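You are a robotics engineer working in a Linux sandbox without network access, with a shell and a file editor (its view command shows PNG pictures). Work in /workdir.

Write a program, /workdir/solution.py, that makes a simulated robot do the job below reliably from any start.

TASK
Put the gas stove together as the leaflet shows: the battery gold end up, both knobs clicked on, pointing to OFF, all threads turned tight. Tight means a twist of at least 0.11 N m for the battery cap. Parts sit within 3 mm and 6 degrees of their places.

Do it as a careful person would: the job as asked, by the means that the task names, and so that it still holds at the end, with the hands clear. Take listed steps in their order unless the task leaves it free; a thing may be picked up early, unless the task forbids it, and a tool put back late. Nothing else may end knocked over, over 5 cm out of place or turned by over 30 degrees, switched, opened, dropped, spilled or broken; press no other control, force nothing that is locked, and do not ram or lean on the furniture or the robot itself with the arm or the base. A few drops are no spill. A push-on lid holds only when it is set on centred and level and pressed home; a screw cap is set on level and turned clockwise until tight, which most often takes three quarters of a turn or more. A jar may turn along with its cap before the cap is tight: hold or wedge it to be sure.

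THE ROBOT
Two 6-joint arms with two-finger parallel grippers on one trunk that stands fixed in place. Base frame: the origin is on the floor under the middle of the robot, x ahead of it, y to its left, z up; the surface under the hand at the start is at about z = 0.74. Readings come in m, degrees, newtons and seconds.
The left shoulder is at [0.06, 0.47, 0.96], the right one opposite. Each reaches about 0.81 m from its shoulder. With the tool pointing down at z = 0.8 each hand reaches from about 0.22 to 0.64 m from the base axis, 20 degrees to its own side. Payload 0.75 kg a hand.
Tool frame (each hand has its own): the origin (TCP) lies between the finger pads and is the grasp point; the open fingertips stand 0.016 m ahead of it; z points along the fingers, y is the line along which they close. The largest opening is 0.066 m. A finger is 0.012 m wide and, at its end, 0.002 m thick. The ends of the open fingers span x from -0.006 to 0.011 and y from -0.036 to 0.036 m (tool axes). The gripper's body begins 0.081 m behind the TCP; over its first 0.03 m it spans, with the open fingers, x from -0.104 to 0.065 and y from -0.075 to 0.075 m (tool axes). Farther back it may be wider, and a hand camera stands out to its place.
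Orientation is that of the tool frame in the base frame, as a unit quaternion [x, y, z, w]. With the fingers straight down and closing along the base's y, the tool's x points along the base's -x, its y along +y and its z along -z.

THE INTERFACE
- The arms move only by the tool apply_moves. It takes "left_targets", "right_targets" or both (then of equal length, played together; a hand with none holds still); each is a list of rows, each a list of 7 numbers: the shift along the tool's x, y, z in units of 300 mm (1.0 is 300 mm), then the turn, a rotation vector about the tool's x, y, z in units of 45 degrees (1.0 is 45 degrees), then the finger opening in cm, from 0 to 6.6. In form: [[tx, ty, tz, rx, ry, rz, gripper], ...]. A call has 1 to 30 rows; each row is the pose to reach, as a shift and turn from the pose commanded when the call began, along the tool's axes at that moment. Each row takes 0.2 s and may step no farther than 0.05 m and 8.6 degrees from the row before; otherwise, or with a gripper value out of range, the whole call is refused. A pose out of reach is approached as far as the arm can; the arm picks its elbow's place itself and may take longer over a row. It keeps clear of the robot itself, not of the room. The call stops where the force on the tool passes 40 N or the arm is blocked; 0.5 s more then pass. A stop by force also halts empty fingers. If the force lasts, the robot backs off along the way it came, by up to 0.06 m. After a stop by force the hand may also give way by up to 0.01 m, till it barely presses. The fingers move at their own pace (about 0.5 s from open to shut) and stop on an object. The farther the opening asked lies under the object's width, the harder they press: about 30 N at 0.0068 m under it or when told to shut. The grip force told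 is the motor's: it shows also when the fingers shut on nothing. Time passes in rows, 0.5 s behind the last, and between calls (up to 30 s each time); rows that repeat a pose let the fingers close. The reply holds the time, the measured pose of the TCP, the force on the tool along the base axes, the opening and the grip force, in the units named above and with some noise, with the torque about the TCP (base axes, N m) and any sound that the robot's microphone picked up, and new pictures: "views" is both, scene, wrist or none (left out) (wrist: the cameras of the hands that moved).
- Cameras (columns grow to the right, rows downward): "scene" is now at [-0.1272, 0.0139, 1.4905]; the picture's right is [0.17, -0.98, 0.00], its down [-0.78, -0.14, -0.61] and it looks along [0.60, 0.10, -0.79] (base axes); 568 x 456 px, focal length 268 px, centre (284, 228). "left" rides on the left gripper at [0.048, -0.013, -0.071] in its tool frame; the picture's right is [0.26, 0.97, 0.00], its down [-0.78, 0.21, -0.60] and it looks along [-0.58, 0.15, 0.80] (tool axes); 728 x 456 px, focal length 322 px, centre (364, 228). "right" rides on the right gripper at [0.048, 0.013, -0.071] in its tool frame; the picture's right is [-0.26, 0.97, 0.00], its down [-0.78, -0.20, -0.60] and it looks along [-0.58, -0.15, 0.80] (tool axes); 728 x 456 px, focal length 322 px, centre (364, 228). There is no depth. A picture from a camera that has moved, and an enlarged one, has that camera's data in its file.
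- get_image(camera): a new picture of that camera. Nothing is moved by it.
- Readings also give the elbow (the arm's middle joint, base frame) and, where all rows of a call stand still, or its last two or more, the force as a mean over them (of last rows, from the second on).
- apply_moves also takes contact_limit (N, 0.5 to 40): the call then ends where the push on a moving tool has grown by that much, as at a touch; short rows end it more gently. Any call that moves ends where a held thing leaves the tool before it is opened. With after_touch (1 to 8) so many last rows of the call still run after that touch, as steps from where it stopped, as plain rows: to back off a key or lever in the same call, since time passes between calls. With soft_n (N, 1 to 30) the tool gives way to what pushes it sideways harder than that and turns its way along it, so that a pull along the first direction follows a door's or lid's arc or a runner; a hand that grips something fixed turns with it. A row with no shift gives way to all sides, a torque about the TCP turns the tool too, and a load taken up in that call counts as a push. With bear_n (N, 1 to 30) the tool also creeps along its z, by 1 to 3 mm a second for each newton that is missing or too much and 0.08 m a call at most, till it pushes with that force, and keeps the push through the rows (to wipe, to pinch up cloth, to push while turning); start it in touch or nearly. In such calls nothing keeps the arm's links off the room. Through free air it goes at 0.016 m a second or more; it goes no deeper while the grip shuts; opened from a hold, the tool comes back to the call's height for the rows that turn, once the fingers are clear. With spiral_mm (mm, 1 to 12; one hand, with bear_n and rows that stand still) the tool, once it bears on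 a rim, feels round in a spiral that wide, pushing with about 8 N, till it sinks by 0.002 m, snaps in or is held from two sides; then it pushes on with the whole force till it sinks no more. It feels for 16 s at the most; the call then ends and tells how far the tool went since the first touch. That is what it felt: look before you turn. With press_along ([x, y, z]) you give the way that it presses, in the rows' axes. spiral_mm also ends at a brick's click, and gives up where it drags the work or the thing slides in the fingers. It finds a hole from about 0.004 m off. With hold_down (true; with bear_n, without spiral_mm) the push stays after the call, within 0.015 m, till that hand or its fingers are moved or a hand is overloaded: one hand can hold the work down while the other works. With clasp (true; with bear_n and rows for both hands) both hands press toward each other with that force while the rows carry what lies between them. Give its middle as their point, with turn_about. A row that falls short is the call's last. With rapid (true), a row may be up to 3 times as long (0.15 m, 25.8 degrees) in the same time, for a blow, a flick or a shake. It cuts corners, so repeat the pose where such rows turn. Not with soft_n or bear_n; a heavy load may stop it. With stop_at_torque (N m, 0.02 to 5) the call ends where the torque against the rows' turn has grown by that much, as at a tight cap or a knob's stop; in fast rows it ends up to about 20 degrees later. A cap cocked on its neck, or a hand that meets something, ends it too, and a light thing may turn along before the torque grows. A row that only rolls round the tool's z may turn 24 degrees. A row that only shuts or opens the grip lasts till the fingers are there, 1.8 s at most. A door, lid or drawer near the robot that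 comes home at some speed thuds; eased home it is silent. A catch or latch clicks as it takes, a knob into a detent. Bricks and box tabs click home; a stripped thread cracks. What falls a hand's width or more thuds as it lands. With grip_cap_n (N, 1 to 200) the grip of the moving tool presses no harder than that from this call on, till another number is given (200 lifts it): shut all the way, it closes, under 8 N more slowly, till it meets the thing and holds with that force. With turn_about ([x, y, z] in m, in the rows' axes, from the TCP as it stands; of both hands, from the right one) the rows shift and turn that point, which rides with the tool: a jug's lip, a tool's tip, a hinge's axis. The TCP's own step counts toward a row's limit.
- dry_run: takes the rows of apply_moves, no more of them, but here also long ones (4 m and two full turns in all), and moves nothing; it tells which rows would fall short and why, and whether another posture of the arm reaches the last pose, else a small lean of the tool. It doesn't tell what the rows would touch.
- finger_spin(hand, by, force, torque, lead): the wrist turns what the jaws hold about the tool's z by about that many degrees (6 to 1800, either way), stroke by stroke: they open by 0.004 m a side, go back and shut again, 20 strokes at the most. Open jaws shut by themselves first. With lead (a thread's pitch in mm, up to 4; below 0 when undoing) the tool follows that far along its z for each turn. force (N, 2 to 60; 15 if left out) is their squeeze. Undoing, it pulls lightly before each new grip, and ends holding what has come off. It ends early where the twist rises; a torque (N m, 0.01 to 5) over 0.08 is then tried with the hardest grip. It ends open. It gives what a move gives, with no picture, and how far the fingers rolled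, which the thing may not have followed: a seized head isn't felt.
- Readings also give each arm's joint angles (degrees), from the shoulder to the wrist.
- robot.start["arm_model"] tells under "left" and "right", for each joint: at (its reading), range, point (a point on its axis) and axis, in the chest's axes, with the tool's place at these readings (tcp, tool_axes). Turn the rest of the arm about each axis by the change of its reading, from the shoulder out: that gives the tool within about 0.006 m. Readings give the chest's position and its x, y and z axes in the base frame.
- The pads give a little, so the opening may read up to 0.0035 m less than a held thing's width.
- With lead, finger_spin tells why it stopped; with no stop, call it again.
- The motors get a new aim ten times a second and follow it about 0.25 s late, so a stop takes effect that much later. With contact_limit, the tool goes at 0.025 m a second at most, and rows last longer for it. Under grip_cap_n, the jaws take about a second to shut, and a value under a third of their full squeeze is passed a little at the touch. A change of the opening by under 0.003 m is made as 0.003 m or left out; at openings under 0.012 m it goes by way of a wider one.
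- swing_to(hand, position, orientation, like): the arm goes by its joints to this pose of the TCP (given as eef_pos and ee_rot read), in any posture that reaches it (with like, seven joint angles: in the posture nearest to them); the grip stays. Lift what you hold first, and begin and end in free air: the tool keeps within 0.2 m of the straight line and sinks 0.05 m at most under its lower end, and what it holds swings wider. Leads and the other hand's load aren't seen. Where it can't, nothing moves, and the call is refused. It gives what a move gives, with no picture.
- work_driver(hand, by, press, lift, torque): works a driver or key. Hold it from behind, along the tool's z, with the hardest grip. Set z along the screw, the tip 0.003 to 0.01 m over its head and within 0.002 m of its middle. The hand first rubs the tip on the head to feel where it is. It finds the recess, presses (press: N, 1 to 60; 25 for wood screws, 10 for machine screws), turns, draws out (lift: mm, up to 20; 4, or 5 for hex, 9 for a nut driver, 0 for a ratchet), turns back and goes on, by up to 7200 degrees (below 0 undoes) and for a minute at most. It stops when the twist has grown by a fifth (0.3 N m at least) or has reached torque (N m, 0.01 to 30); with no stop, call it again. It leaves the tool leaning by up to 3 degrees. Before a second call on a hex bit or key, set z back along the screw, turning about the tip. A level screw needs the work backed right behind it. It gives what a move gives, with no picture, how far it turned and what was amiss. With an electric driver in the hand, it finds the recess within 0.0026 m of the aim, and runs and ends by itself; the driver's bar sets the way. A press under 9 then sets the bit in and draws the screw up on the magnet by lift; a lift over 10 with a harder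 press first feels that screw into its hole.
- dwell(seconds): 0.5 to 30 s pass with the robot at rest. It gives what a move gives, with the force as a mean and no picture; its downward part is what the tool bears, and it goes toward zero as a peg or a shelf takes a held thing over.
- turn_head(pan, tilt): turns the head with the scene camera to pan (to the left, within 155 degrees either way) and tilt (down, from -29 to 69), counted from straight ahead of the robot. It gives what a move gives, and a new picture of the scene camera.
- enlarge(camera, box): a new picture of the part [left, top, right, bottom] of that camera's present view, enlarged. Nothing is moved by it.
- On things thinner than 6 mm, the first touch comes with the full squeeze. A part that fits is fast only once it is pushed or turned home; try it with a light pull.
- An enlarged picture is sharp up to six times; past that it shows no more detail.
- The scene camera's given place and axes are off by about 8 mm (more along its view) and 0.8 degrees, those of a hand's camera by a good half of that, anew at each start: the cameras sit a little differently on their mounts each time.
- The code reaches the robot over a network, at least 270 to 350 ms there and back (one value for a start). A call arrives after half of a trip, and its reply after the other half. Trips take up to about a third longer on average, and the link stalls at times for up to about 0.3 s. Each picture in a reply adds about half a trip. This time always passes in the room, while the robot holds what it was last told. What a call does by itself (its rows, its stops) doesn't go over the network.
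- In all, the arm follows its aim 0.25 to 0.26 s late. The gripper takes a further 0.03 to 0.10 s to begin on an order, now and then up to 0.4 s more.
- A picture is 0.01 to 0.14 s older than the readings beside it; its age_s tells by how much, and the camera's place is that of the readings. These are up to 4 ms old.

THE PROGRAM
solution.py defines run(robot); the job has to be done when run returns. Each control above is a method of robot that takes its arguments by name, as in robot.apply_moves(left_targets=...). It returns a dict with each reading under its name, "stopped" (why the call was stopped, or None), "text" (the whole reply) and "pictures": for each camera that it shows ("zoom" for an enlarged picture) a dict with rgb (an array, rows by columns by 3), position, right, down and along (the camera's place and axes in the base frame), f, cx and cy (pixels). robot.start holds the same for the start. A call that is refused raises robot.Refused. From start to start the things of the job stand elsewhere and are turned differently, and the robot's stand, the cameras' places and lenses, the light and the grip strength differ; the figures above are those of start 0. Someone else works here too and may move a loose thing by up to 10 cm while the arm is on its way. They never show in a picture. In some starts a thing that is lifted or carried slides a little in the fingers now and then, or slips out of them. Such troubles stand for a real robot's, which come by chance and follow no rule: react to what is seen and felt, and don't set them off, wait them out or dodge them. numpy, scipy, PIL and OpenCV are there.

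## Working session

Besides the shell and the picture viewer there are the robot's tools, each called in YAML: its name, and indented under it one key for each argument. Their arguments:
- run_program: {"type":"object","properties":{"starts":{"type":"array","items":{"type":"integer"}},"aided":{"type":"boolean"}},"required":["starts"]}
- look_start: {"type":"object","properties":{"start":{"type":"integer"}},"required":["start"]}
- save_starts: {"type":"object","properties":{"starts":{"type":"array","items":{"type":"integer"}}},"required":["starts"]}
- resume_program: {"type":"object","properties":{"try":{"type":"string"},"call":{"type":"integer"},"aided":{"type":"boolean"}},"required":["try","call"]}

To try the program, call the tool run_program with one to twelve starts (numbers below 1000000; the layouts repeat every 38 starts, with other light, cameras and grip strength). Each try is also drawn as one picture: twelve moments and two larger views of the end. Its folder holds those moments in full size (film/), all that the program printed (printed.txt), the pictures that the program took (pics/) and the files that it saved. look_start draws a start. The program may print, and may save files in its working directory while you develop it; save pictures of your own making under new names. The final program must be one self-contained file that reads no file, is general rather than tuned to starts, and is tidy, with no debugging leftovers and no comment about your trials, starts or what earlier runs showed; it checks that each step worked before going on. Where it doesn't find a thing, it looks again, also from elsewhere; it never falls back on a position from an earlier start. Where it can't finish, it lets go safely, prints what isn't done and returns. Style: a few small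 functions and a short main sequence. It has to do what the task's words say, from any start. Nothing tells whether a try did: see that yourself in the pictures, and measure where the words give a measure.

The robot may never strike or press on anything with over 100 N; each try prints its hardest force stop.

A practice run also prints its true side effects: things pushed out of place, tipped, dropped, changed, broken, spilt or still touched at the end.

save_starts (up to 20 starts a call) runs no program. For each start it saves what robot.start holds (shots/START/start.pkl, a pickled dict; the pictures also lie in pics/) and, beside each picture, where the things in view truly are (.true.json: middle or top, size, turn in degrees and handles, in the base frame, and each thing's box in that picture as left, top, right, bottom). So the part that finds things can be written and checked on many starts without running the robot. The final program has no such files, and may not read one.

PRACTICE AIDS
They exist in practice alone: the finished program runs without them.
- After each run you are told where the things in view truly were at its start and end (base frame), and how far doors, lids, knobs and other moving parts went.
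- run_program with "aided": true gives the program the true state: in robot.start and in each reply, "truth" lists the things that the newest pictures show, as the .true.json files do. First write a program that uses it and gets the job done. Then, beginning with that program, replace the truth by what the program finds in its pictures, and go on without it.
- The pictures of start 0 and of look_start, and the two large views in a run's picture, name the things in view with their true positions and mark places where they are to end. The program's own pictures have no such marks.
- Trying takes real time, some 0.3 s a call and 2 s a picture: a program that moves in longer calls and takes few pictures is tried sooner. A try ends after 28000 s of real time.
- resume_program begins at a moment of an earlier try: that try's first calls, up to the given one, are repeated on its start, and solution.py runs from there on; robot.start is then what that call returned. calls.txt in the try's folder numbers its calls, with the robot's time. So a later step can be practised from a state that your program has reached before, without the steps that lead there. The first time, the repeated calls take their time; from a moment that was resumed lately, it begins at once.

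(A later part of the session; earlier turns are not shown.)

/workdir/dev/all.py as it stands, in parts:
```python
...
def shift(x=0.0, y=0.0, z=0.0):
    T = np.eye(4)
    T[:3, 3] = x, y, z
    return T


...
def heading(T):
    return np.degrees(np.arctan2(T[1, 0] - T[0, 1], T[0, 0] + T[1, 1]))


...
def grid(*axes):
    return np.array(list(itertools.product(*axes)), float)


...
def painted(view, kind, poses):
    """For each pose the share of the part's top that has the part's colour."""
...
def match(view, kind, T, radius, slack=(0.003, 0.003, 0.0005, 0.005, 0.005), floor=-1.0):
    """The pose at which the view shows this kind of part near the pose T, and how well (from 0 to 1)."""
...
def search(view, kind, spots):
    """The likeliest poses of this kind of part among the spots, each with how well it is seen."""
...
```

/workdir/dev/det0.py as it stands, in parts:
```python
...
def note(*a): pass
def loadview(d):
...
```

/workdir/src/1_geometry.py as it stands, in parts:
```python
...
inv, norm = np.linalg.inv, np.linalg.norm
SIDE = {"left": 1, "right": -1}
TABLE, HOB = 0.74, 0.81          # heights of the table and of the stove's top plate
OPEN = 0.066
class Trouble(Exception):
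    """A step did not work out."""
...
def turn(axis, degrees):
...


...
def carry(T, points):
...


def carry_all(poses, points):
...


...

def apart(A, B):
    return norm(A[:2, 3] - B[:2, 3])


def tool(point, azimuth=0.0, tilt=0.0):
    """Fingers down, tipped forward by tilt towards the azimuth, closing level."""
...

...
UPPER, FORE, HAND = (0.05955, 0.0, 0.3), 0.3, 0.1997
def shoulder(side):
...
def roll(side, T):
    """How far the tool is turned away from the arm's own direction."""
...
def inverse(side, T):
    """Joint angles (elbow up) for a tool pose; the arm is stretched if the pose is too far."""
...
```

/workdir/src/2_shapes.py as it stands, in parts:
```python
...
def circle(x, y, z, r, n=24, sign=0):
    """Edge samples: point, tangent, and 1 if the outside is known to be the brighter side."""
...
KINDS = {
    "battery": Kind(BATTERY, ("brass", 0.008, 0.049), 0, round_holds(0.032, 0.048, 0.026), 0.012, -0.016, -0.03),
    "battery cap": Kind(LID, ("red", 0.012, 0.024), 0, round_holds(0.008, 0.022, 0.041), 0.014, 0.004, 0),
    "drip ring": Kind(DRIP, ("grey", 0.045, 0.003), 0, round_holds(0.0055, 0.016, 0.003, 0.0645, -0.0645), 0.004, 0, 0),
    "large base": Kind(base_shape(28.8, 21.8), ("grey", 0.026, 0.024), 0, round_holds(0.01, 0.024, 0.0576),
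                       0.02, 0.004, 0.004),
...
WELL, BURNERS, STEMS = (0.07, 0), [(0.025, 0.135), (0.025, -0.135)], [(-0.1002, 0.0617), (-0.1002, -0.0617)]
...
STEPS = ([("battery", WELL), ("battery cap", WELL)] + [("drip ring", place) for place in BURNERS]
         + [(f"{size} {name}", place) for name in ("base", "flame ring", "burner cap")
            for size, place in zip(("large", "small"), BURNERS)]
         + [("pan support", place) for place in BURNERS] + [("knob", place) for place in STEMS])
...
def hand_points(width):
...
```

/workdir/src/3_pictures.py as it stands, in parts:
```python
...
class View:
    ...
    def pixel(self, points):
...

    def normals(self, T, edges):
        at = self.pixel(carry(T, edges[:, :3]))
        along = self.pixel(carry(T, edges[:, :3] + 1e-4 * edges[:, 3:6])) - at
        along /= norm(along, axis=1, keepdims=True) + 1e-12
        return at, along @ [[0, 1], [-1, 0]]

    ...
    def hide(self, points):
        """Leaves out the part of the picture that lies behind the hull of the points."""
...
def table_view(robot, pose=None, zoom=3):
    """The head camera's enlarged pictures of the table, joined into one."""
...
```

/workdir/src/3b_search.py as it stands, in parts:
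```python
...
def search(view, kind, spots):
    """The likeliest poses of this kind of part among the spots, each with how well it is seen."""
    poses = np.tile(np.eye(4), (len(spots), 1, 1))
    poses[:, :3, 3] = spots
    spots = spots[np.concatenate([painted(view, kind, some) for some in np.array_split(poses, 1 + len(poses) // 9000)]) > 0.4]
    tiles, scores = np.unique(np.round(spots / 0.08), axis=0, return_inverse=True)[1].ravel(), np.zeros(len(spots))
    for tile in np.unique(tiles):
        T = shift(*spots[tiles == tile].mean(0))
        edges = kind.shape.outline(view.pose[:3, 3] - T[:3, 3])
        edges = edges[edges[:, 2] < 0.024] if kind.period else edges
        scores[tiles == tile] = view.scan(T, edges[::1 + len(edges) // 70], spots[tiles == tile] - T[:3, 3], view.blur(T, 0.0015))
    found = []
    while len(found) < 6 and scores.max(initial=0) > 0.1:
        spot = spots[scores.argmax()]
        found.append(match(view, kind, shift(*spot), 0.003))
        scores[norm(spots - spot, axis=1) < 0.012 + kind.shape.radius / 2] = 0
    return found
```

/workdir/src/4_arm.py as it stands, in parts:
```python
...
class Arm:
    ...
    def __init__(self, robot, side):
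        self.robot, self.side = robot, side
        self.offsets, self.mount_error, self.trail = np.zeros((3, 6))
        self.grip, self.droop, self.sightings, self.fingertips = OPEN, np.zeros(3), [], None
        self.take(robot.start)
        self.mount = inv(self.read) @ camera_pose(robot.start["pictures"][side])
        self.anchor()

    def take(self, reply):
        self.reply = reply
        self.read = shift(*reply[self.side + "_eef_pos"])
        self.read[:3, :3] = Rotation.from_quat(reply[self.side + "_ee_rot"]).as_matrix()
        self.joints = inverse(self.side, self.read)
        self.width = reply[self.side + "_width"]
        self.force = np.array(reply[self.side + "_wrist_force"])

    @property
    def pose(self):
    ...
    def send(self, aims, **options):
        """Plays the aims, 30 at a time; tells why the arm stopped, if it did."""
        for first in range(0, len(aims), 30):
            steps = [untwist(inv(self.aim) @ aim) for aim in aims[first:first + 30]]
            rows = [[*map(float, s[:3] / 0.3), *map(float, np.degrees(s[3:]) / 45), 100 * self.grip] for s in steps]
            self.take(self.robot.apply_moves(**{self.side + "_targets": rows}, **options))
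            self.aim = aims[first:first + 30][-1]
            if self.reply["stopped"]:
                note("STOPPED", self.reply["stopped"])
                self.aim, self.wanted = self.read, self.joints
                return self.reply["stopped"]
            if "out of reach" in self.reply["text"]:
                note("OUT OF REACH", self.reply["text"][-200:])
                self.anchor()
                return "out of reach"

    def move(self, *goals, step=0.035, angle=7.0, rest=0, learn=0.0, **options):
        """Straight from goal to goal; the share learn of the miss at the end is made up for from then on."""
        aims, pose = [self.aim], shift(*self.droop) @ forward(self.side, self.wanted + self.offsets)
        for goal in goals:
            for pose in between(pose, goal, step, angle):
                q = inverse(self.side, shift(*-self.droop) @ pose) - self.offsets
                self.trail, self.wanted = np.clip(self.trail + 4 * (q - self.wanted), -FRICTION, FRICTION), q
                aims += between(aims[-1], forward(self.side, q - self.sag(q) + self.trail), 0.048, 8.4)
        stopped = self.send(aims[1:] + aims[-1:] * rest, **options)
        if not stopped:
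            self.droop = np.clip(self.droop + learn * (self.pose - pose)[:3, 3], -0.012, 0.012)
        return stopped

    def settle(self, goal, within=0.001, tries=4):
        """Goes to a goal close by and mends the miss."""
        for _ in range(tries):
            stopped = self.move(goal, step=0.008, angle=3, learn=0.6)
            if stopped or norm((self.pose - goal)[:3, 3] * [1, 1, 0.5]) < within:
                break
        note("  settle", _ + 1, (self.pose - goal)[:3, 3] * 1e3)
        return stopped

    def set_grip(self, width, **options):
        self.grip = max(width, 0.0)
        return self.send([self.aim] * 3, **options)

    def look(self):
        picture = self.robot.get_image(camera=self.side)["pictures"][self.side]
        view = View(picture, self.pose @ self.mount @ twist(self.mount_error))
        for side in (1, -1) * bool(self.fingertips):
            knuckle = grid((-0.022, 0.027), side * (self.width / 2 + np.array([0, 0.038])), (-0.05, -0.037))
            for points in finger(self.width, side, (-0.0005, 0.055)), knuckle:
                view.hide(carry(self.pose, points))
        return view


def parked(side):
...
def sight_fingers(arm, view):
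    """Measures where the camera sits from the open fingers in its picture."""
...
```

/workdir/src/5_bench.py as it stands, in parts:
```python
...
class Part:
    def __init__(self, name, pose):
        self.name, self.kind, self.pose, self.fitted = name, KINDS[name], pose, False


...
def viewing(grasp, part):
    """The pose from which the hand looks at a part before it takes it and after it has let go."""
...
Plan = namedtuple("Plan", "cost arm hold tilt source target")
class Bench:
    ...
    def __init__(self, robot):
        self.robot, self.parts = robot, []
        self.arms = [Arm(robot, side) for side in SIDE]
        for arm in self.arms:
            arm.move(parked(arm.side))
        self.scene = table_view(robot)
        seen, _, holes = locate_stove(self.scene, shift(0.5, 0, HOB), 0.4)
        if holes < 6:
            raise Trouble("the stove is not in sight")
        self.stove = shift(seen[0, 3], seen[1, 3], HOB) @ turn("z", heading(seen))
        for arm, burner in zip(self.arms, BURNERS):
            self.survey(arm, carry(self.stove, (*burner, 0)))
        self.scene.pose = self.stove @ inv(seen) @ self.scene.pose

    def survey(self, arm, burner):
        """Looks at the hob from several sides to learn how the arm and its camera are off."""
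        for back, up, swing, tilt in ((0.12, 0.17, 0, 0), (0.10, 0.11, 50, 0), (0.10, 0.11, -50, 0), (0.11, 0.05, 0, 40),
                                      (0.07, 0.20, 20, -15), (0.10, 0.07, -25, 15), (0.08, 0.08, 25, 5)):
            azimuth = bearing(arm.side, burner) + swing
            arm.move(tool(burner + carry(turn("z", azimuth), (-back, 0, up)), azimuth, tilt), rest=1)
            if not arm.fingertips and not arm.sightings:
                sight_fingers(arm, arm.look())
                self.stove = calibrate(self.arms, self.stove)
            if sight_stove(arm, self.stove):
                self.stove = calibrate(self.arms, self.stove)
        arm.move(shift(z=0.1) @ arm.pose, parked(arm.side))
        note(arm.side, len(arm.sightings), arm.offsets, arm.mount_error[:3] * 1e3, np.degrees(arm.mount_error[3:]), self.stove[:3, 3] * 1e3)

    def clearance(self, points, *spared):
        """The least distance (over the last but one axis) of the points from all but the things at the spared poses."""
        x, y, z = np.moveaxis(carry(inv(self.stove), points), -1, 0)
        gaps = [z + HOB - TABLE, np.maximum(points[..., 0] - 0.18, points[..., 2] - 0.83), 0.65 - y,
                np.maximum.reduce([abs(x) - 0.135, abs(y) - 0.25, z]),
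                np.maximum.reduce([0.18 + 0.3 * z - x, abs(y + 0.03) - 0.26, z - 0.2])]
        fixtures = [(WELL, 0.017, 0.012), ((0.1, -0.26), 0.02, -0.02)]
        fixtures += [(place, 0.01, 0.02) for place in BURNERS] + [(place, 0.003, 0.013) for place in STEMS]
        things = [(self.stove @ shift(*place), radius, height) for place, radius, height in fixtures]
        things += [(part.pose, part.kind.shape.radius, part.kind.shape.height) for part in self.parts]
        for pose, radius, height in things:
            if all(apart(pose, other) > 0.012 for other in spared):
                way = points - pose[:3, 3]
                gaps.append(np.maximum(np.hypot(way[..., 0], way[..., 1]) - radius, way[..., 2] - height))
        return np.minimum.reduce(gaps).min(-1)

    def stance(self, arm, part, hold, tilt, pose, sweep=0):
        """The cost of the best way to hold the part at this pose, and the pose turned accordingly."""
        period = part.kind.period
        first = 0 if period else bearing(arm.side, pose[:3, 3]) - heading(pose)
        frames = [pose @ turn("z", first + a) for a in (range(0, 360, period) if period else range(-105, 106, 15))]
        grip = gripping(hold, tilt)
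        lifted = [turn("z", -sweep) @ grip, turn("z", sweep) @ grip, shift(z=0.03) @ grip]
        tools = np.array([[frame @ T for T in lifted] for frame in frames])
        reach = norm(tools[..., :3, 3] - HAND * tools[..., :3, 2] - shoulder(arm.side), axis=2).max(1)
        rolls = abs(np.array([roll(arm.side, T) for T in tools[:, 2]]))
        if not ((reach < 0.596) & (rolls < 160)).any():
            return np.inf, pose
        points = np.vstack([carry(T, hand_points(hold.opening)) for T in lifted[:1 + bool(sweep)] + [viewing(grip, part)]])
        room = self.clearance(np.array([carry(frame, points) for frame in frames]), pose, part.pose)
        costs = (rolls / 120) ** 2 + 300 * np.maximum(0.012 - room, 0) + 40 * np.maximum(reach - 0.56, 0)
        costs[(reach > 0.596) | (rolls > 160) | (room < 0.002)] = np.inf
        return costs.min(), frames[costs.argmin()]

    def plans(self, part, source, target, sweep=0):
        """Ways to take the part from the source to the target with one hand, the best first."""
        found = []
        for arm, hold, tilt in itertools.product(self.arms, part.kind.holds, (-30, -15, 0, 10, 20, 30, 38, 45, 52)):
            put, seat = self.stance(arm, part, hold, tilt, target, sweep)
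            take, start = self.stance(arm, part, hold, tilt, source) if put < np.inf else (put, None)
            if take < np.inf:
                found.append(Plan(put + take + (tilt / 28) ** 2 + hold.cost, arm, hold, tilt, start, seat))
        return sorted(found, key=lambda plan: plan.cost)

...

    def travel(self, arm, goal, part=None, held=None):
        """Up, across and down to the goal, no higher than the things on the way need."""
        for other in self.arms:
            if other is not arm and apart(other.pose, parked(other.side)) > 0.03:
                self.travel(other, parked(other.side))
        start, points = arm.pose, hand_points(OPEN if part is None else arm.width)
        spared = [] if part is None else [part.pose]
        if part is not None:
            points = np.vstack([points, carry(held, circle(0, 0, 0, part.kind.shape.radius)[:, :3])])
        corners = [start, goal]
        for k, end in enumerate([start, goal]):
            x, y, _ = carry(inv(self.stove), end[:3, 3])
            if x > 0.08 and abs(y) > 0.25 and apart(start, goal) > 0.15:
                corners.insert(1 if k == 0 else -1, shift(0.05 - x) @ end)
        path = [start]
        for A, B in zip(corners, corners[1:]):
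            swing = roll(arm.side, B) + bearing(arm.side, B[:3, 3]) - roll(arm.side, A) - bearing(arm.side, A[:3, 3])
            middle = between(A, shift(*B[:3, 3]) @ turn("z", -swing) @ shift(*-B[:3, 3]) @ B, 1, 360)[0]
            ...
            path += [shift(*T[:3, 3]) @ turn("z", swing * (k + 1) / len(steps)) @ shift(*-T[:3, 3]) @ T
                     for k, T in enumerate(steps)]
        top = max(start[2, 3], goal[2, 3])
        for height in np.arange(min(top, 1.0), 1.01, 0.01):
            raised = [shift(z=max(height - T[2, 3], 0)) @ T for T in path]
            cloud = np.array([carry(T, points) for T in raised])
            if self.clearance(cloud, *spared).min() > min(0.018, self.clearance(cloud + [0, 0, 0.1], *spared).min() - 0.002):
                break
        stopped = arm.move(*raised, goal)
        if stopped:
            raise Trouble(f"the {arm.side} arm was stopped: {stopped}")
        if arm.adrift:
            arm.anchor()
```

```bash
cd /workdir && cat > dev/v.py <<'EOF'
exec(open('/workdir/dev/det0.py').read())
for s,n,i in ((43,'pan support',1),(46,'knob',0),(44,'pan support',1)):
    v,stove,parts,h=loadview(f'/workdir/runs/010_start{s}')
    v.hide(grid((0,.182),(-.6,.6),[.83]))
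    T=[T for m,T in parts if m==n][i]; k=KINDS[n]
    sp=T[:3,3]+grid(np.arange(-.03,.03,.003),np.arange(-.03,.03,.003),[0])
    print(painted(v,k,[shift(*p) for p in sp]).max(),[((P-T)[:3,3]*1e3,round(heading(P)-heading(T)),round(sh,2)) for P,sh in search(v,k,sp)])
    print(match(v,k,T,.003)[1],match(v,k,shift(*T[:3,3]),.003)[1],match(v,k,shift(*T[:3,3]),.006)[1])
EOF
python dev/v.py
```

```text
1.0 [(array([-5.74, -3.01,  0.08]), 92, np.float64(0.49))]
0.8495309495608717 0.8573995450647866 0.8573995450647866
1.0 [(array([-0.22,  0.85,  0.02]), -3, np.float64(0.74))]
0.6521739130434783 0.7368421052631579 0.7368421052631579
1.0 [(array([1.02, 1.9 , 0.02]), 0, np.float64(0.67))]
0.6649988934829134 0.6649988934829134 0.6679467095269097
```

```bash
cd /workdir && sed -i 's/while len(found) < 6/while len(found) < 8/; s/match(view, kind, shift(\*spot), 0.003)/match(view, kind, shift(*spot), 0.006)/' src/3b_search.py && python - <<'EOF'
p='src/1_geometry.py'; s=open(p).read()
s=s.rstrip('\n')+'''


def strain(side, T):
    """How hard the pose is on the arm: 0 if it is easy, infinite if it is out of reach or the wrist would flip."""
    reach = norm(T[:3, 3] - HAND * T[:3, 2] - shoulder(side))
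    _, lift, _, swivel, pitch, spin = inverse(side, T)
    if reach > 0.596 or lift > 68 or abs(swivel) > 80 or not 14 < pitch < 120 or abs(spin) > 165:
        return np.inf
    return 40 * max(reach - 0.56, 0) + max(25 - pitch, 0) / 10


'''
open(p,'w').write(s)

p='src/4_arm.py'; s=open(p).read()
s=s.replace('''        self.grip, self.droop, self.sightings, self.fingertips = OPEN, np.zeros(3), [], None
''','''        self.grip, self.droop, self.sightings, self.fingertips = OPEN, np.zeros(3), [], None
        self.held = None                # the pose of the part in the fingers, in the tool's frame
''')
s=s.replace('''        self.force = np.array(reply[self.side + "_wrist_force"])
''','''        self.force = np.array(reply[self.side + "_wrist_force"])
        self.torque = reply[self.side + "_wrist_torque"][2]
''')
s=s.replace('''        """Plays the aims, 30 at a time; tells why the arm stopped, if it did."""
''','''        """Plays the aims, 30 at a time."""
''')
s=s.replace('''                self.aim, self.wanted = self.read, self.joints
                return self.reply["stopped"]
''','''                self.aim, self.wanted = self.read, self.joints
                raise Trouble(self.reply["stopped"])
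''').replace('''                return "out of reach"
''','''                raise Trouble("a pose was out of reach")
''')
s=s.replace('''        stopped = self.send(aims[1:] + aims[-1:] * rest, **options)
        if not stopped:
            self.droop = np.clip(self.droop + learn * (self.pose - pose)[:3, 3], -0.012, 0.012)
        return stopped
''','''        self.send(aims[1:] + aims[-1:] * rest, **options)
        self.droop = np.clip(self.droop + learn * (self.pose - pose)[:3, 3], -0.012, 0.012)
''')
s=s.replace('''            stopped = self.move(goal, step=0.008, angle=3, learn=0.6)
            if stopped or norm(''','''            self.move(goal, step=0.008, angle=3, learn=0.6)
            if norm(''').replace('''* 1e3)
        return stopped
''','''* 1e3)
''').replace("        return self.send([self.aim] * 3","        self.send([self.aim] * 3")
s=s.replace('''    def look(self):''','''    def look(self, with_fingers=False):''').replace("for side in (1, -1) * bool(self.fingertips):","for side in () if with_fingers else (1, -1):")
open(p,'w').write(s)

p='src/5_bench.py'; s=open(p).read()
s=s.replace('''        self.name, self.kind, self.pose, self.fitted = name, KINDS[name], pose, False
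''','''        self.name, self.kind, self.pose, self.fitted = name, KINDS[name], pose, False
''')
s=s.replace("self.robot, self.parts = robot, []","self.robot, self.parts, self.failures = robot, [], []")
s=s.replace('''            if not arm.fingertips and not arm.sightings:
                sight_fingers(arm, arm.look())''','''            if not arm.fingertips:
                sight_fingers(arm, arm.look(with_fingers=True))''')
a=s.index('    def clearance')
s=s[:a]+'''    def missing(self):
        names = [part.name for part in self.parts]
        return [name for name in KINDS if names.count(name) < sum(name == step for step, _ in STEPS)]

    def take_stock(self, view, reach):
        """Adds the missing parts that the view shows on the hob or on the table."""
        x, y = grid(np.arange(-0.26, 0.48, 0.003), np.arange(-0.645, 0.65, 0.003)).T
        hob = (abs(x) < 0.135) & (abs(y) < 0.25)
        taken = np.any([np.hypot(x - i, y - j) < 0.02 for i, j in (WELL, *BURNERS)], 0)
        spots = carry(self.stove, np.c_[x, y, np.where(hob, 0, TABLE - HOB)])
        free = ~taken & (hob | (x < 0.1) | (abs(y + 0.03) > 0.27)) & (norm(spots - view.pose[:3, 3], axis=1) < reach)
        view.hide(grid((0.16, 0.182), (-0.6, 0.6), [0.83]))
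        found = []
        for level in hob, ~hob:
            shown = spots[free & level]
            shown = shown[view.shows(shown + [0, 0, 0.02])]
            found += [(share, name, pose) for name in self.missing() for pose, share in search(view, KINDS[name], shown)]
            view.hide(carry(self.stove, grid((-0.135, 0.135), (-0.25, 0.25), (-0.06, 0))))
        for share, name, pose in sorted(found, key=lambda entry: -entry[0]):
            if share > 0.6 and name in self.missing() and all(
                    apart(pose, part.pose) > 0.7 * (KINDS[name].shape.radius + part.kind.shape.radius) for part in self.parts):
                self.parts.append(Part(name, upright(pose)))
                note("found", name, share, pose[:3, 3] * 1e3)

    def look_again(self):
        """Forgets the loose parts that the head camera no longer sees in their places, and seeks them anew."""
        for arm in self.arms:
            self.park(arm)
        self.scene = table_view(self.robot, self.scene.pose)
        for part in [part for part in self.parts if not part.fitted]:
            pose, share = match(self.scene, part.kind, part.pose, 0.006)
            if share > 0.62:
                part.pose = upright(pose)
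            else:
                self.parts.remove(part)
        self.take_stock(self.scene, 2.0)

    def find(self, name, seat):
        """The loose part of this name that lies best for the seat; the hands' cameras help to seek it."""
        for angle, arm in itertools.product((-65, -30, 10), self.arms):
            loose = [part for part in self.parts if part.name == name and not part.fitted]
            if loose and name not in self.missing():
                break
            azimuth = angle * SIDE[arm.side]
            self.travel(arm, tool(carry(shift(*shoulder(arm.side)) @ turn("z", azimuth), (0.27, 0, 0.02)), azimuth, -12))
            self.take_stock(arm.look(), 0.5)
        loose = [part for part in self.parts if part.name == name and not part.fitted]
        if not loose:
            raise Trouble("it is nowhere to be seen")
        side = np.sign(seat[1, 3] - self.stove[1, 3])
        return max(loose, key=lambda part: side * part.pose[1, 3] + (apart(part.pose, seat) < 0.03))

'''+s[a:]
a=s.index('        lifted = [turn("z", -sweep)'); b=s.index('    def plans')
s=s[:a]+'''        grips = [turn("z", -sweep) @ grip, turn("z", sweep) @ grip, shift(z=0.03) @ grip, viewing(grip, part)]
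        frames = [frame for frame in frames if norm((frame @ grip @ shift(z=-HAND))[:3, 3] - shoulder(arm.side)) < 0.596]
        if not frames:
            return np.inf, pose
        points = np.vstack([carry(T, hand_points(hold.opening)) for T in grips[1 - bool(sweep):2] + grips[3:]])
        room = self.clearance(carry_all(frames, points), pose, part.pose)
        costs = [(roll(arm.side, frame @ grip) / 120) ** 2 for frame in frames] + 300 * np.maximum(0.012 - room, 0)
        best = np.inf, pose
        for k in np.argsort(costs):
            if room[k] > 0.002 and costs[k] < best[0]:
                cost = costs[k] + max(strain(arm.side, frames[k] @ T) for T in grips)
                best = min(best, (cost, frames[k]), key=lambda entry: entry[0])
        return best

'''+s[b:]
s=s.replace('''                found.append(Plan(put + take + (tilt / 28) ** 2 + hold.cost, arm, hold, tilt, start, seat))''','''                cost = put + take + (tilt / 28) ** 2 + hold.cost + 1.5 * self.failures.count((part.name, arm, hold, tilt))
                found.append(Plan(cost, arm, hold, tilt, start, seat))''')
a=s.index('    def travel'); b=s.index('        corners = [start, goal]')
s=s[:a]+'''    def park(self, arm):
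        if apart(arm.pose, parked(arm.side)) > 0.03 or arm.pose[2, 3] < 1.1:
            self.travel(arm, parked(arm.side))

    def travel(self, arm, goal, part=None):
        """Up, across and down to the goal, no higher than the things on the way need."""
        for other in self.arms:
            if other is not arm:
                self.park(other)
        start, points = arm.pose, hand_points(OPEN if part is None else arm.width)
        spared = [] if part is None else [part.pose]
        if part is not None:
            points = np.vstack([points, carry(arm.held, circle(0, 0, 0, part.kind.shape.radius)[:, :3])])
'''+s[b:]
s=s.replace('''        stopped = arm.move(*raised, goal)
        if stopped:
            raise Trouble(f"the {arm.side} arm was stopped: {stopped}")
''','''        arm.move(*raised, goal)
''')
open(p,'w').write(s)

p='src/1_geometry.py'; s=open(p).read()
s=s.replace('''def apart(A''','''def upright(T):
    return shift(*T[:3, 3]) @ turn("z", heading(T))


def apart(A''')
open(p,'w').write(s)
p='src/3_pictures.py'; s=open(p).read()
s=s.replace('''    def normals(self''','''    def shows(self, points):
        u, v = np.clip(self.pixel(points), 0, np.subtract(self.clear.shape[::-1], 1)).astype(int).T
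        return self.clear[v, u] > 0

    def normals(self''')
open(p,'w').write(s)
p='src/3b_search.py'; s=open(p).read()
s=s.replace('''    poses = np.tile(np.eye(4), (len(spots), 1, 1))
''','''    if not len(spots):
        return []
    poses = np.tile(np.eye(4), (len(spots), 1, 1))
''')
open(p,'w').write(s)
EOF
grep -n "park(other)" -B3 src/5_bench.py | head
```

```text
189-        """Up, across and down to the goal, no higher than the things on the way need."""
190-        for other in self.arms:
191-            if other is not arm:
192:                self.park(other)
```

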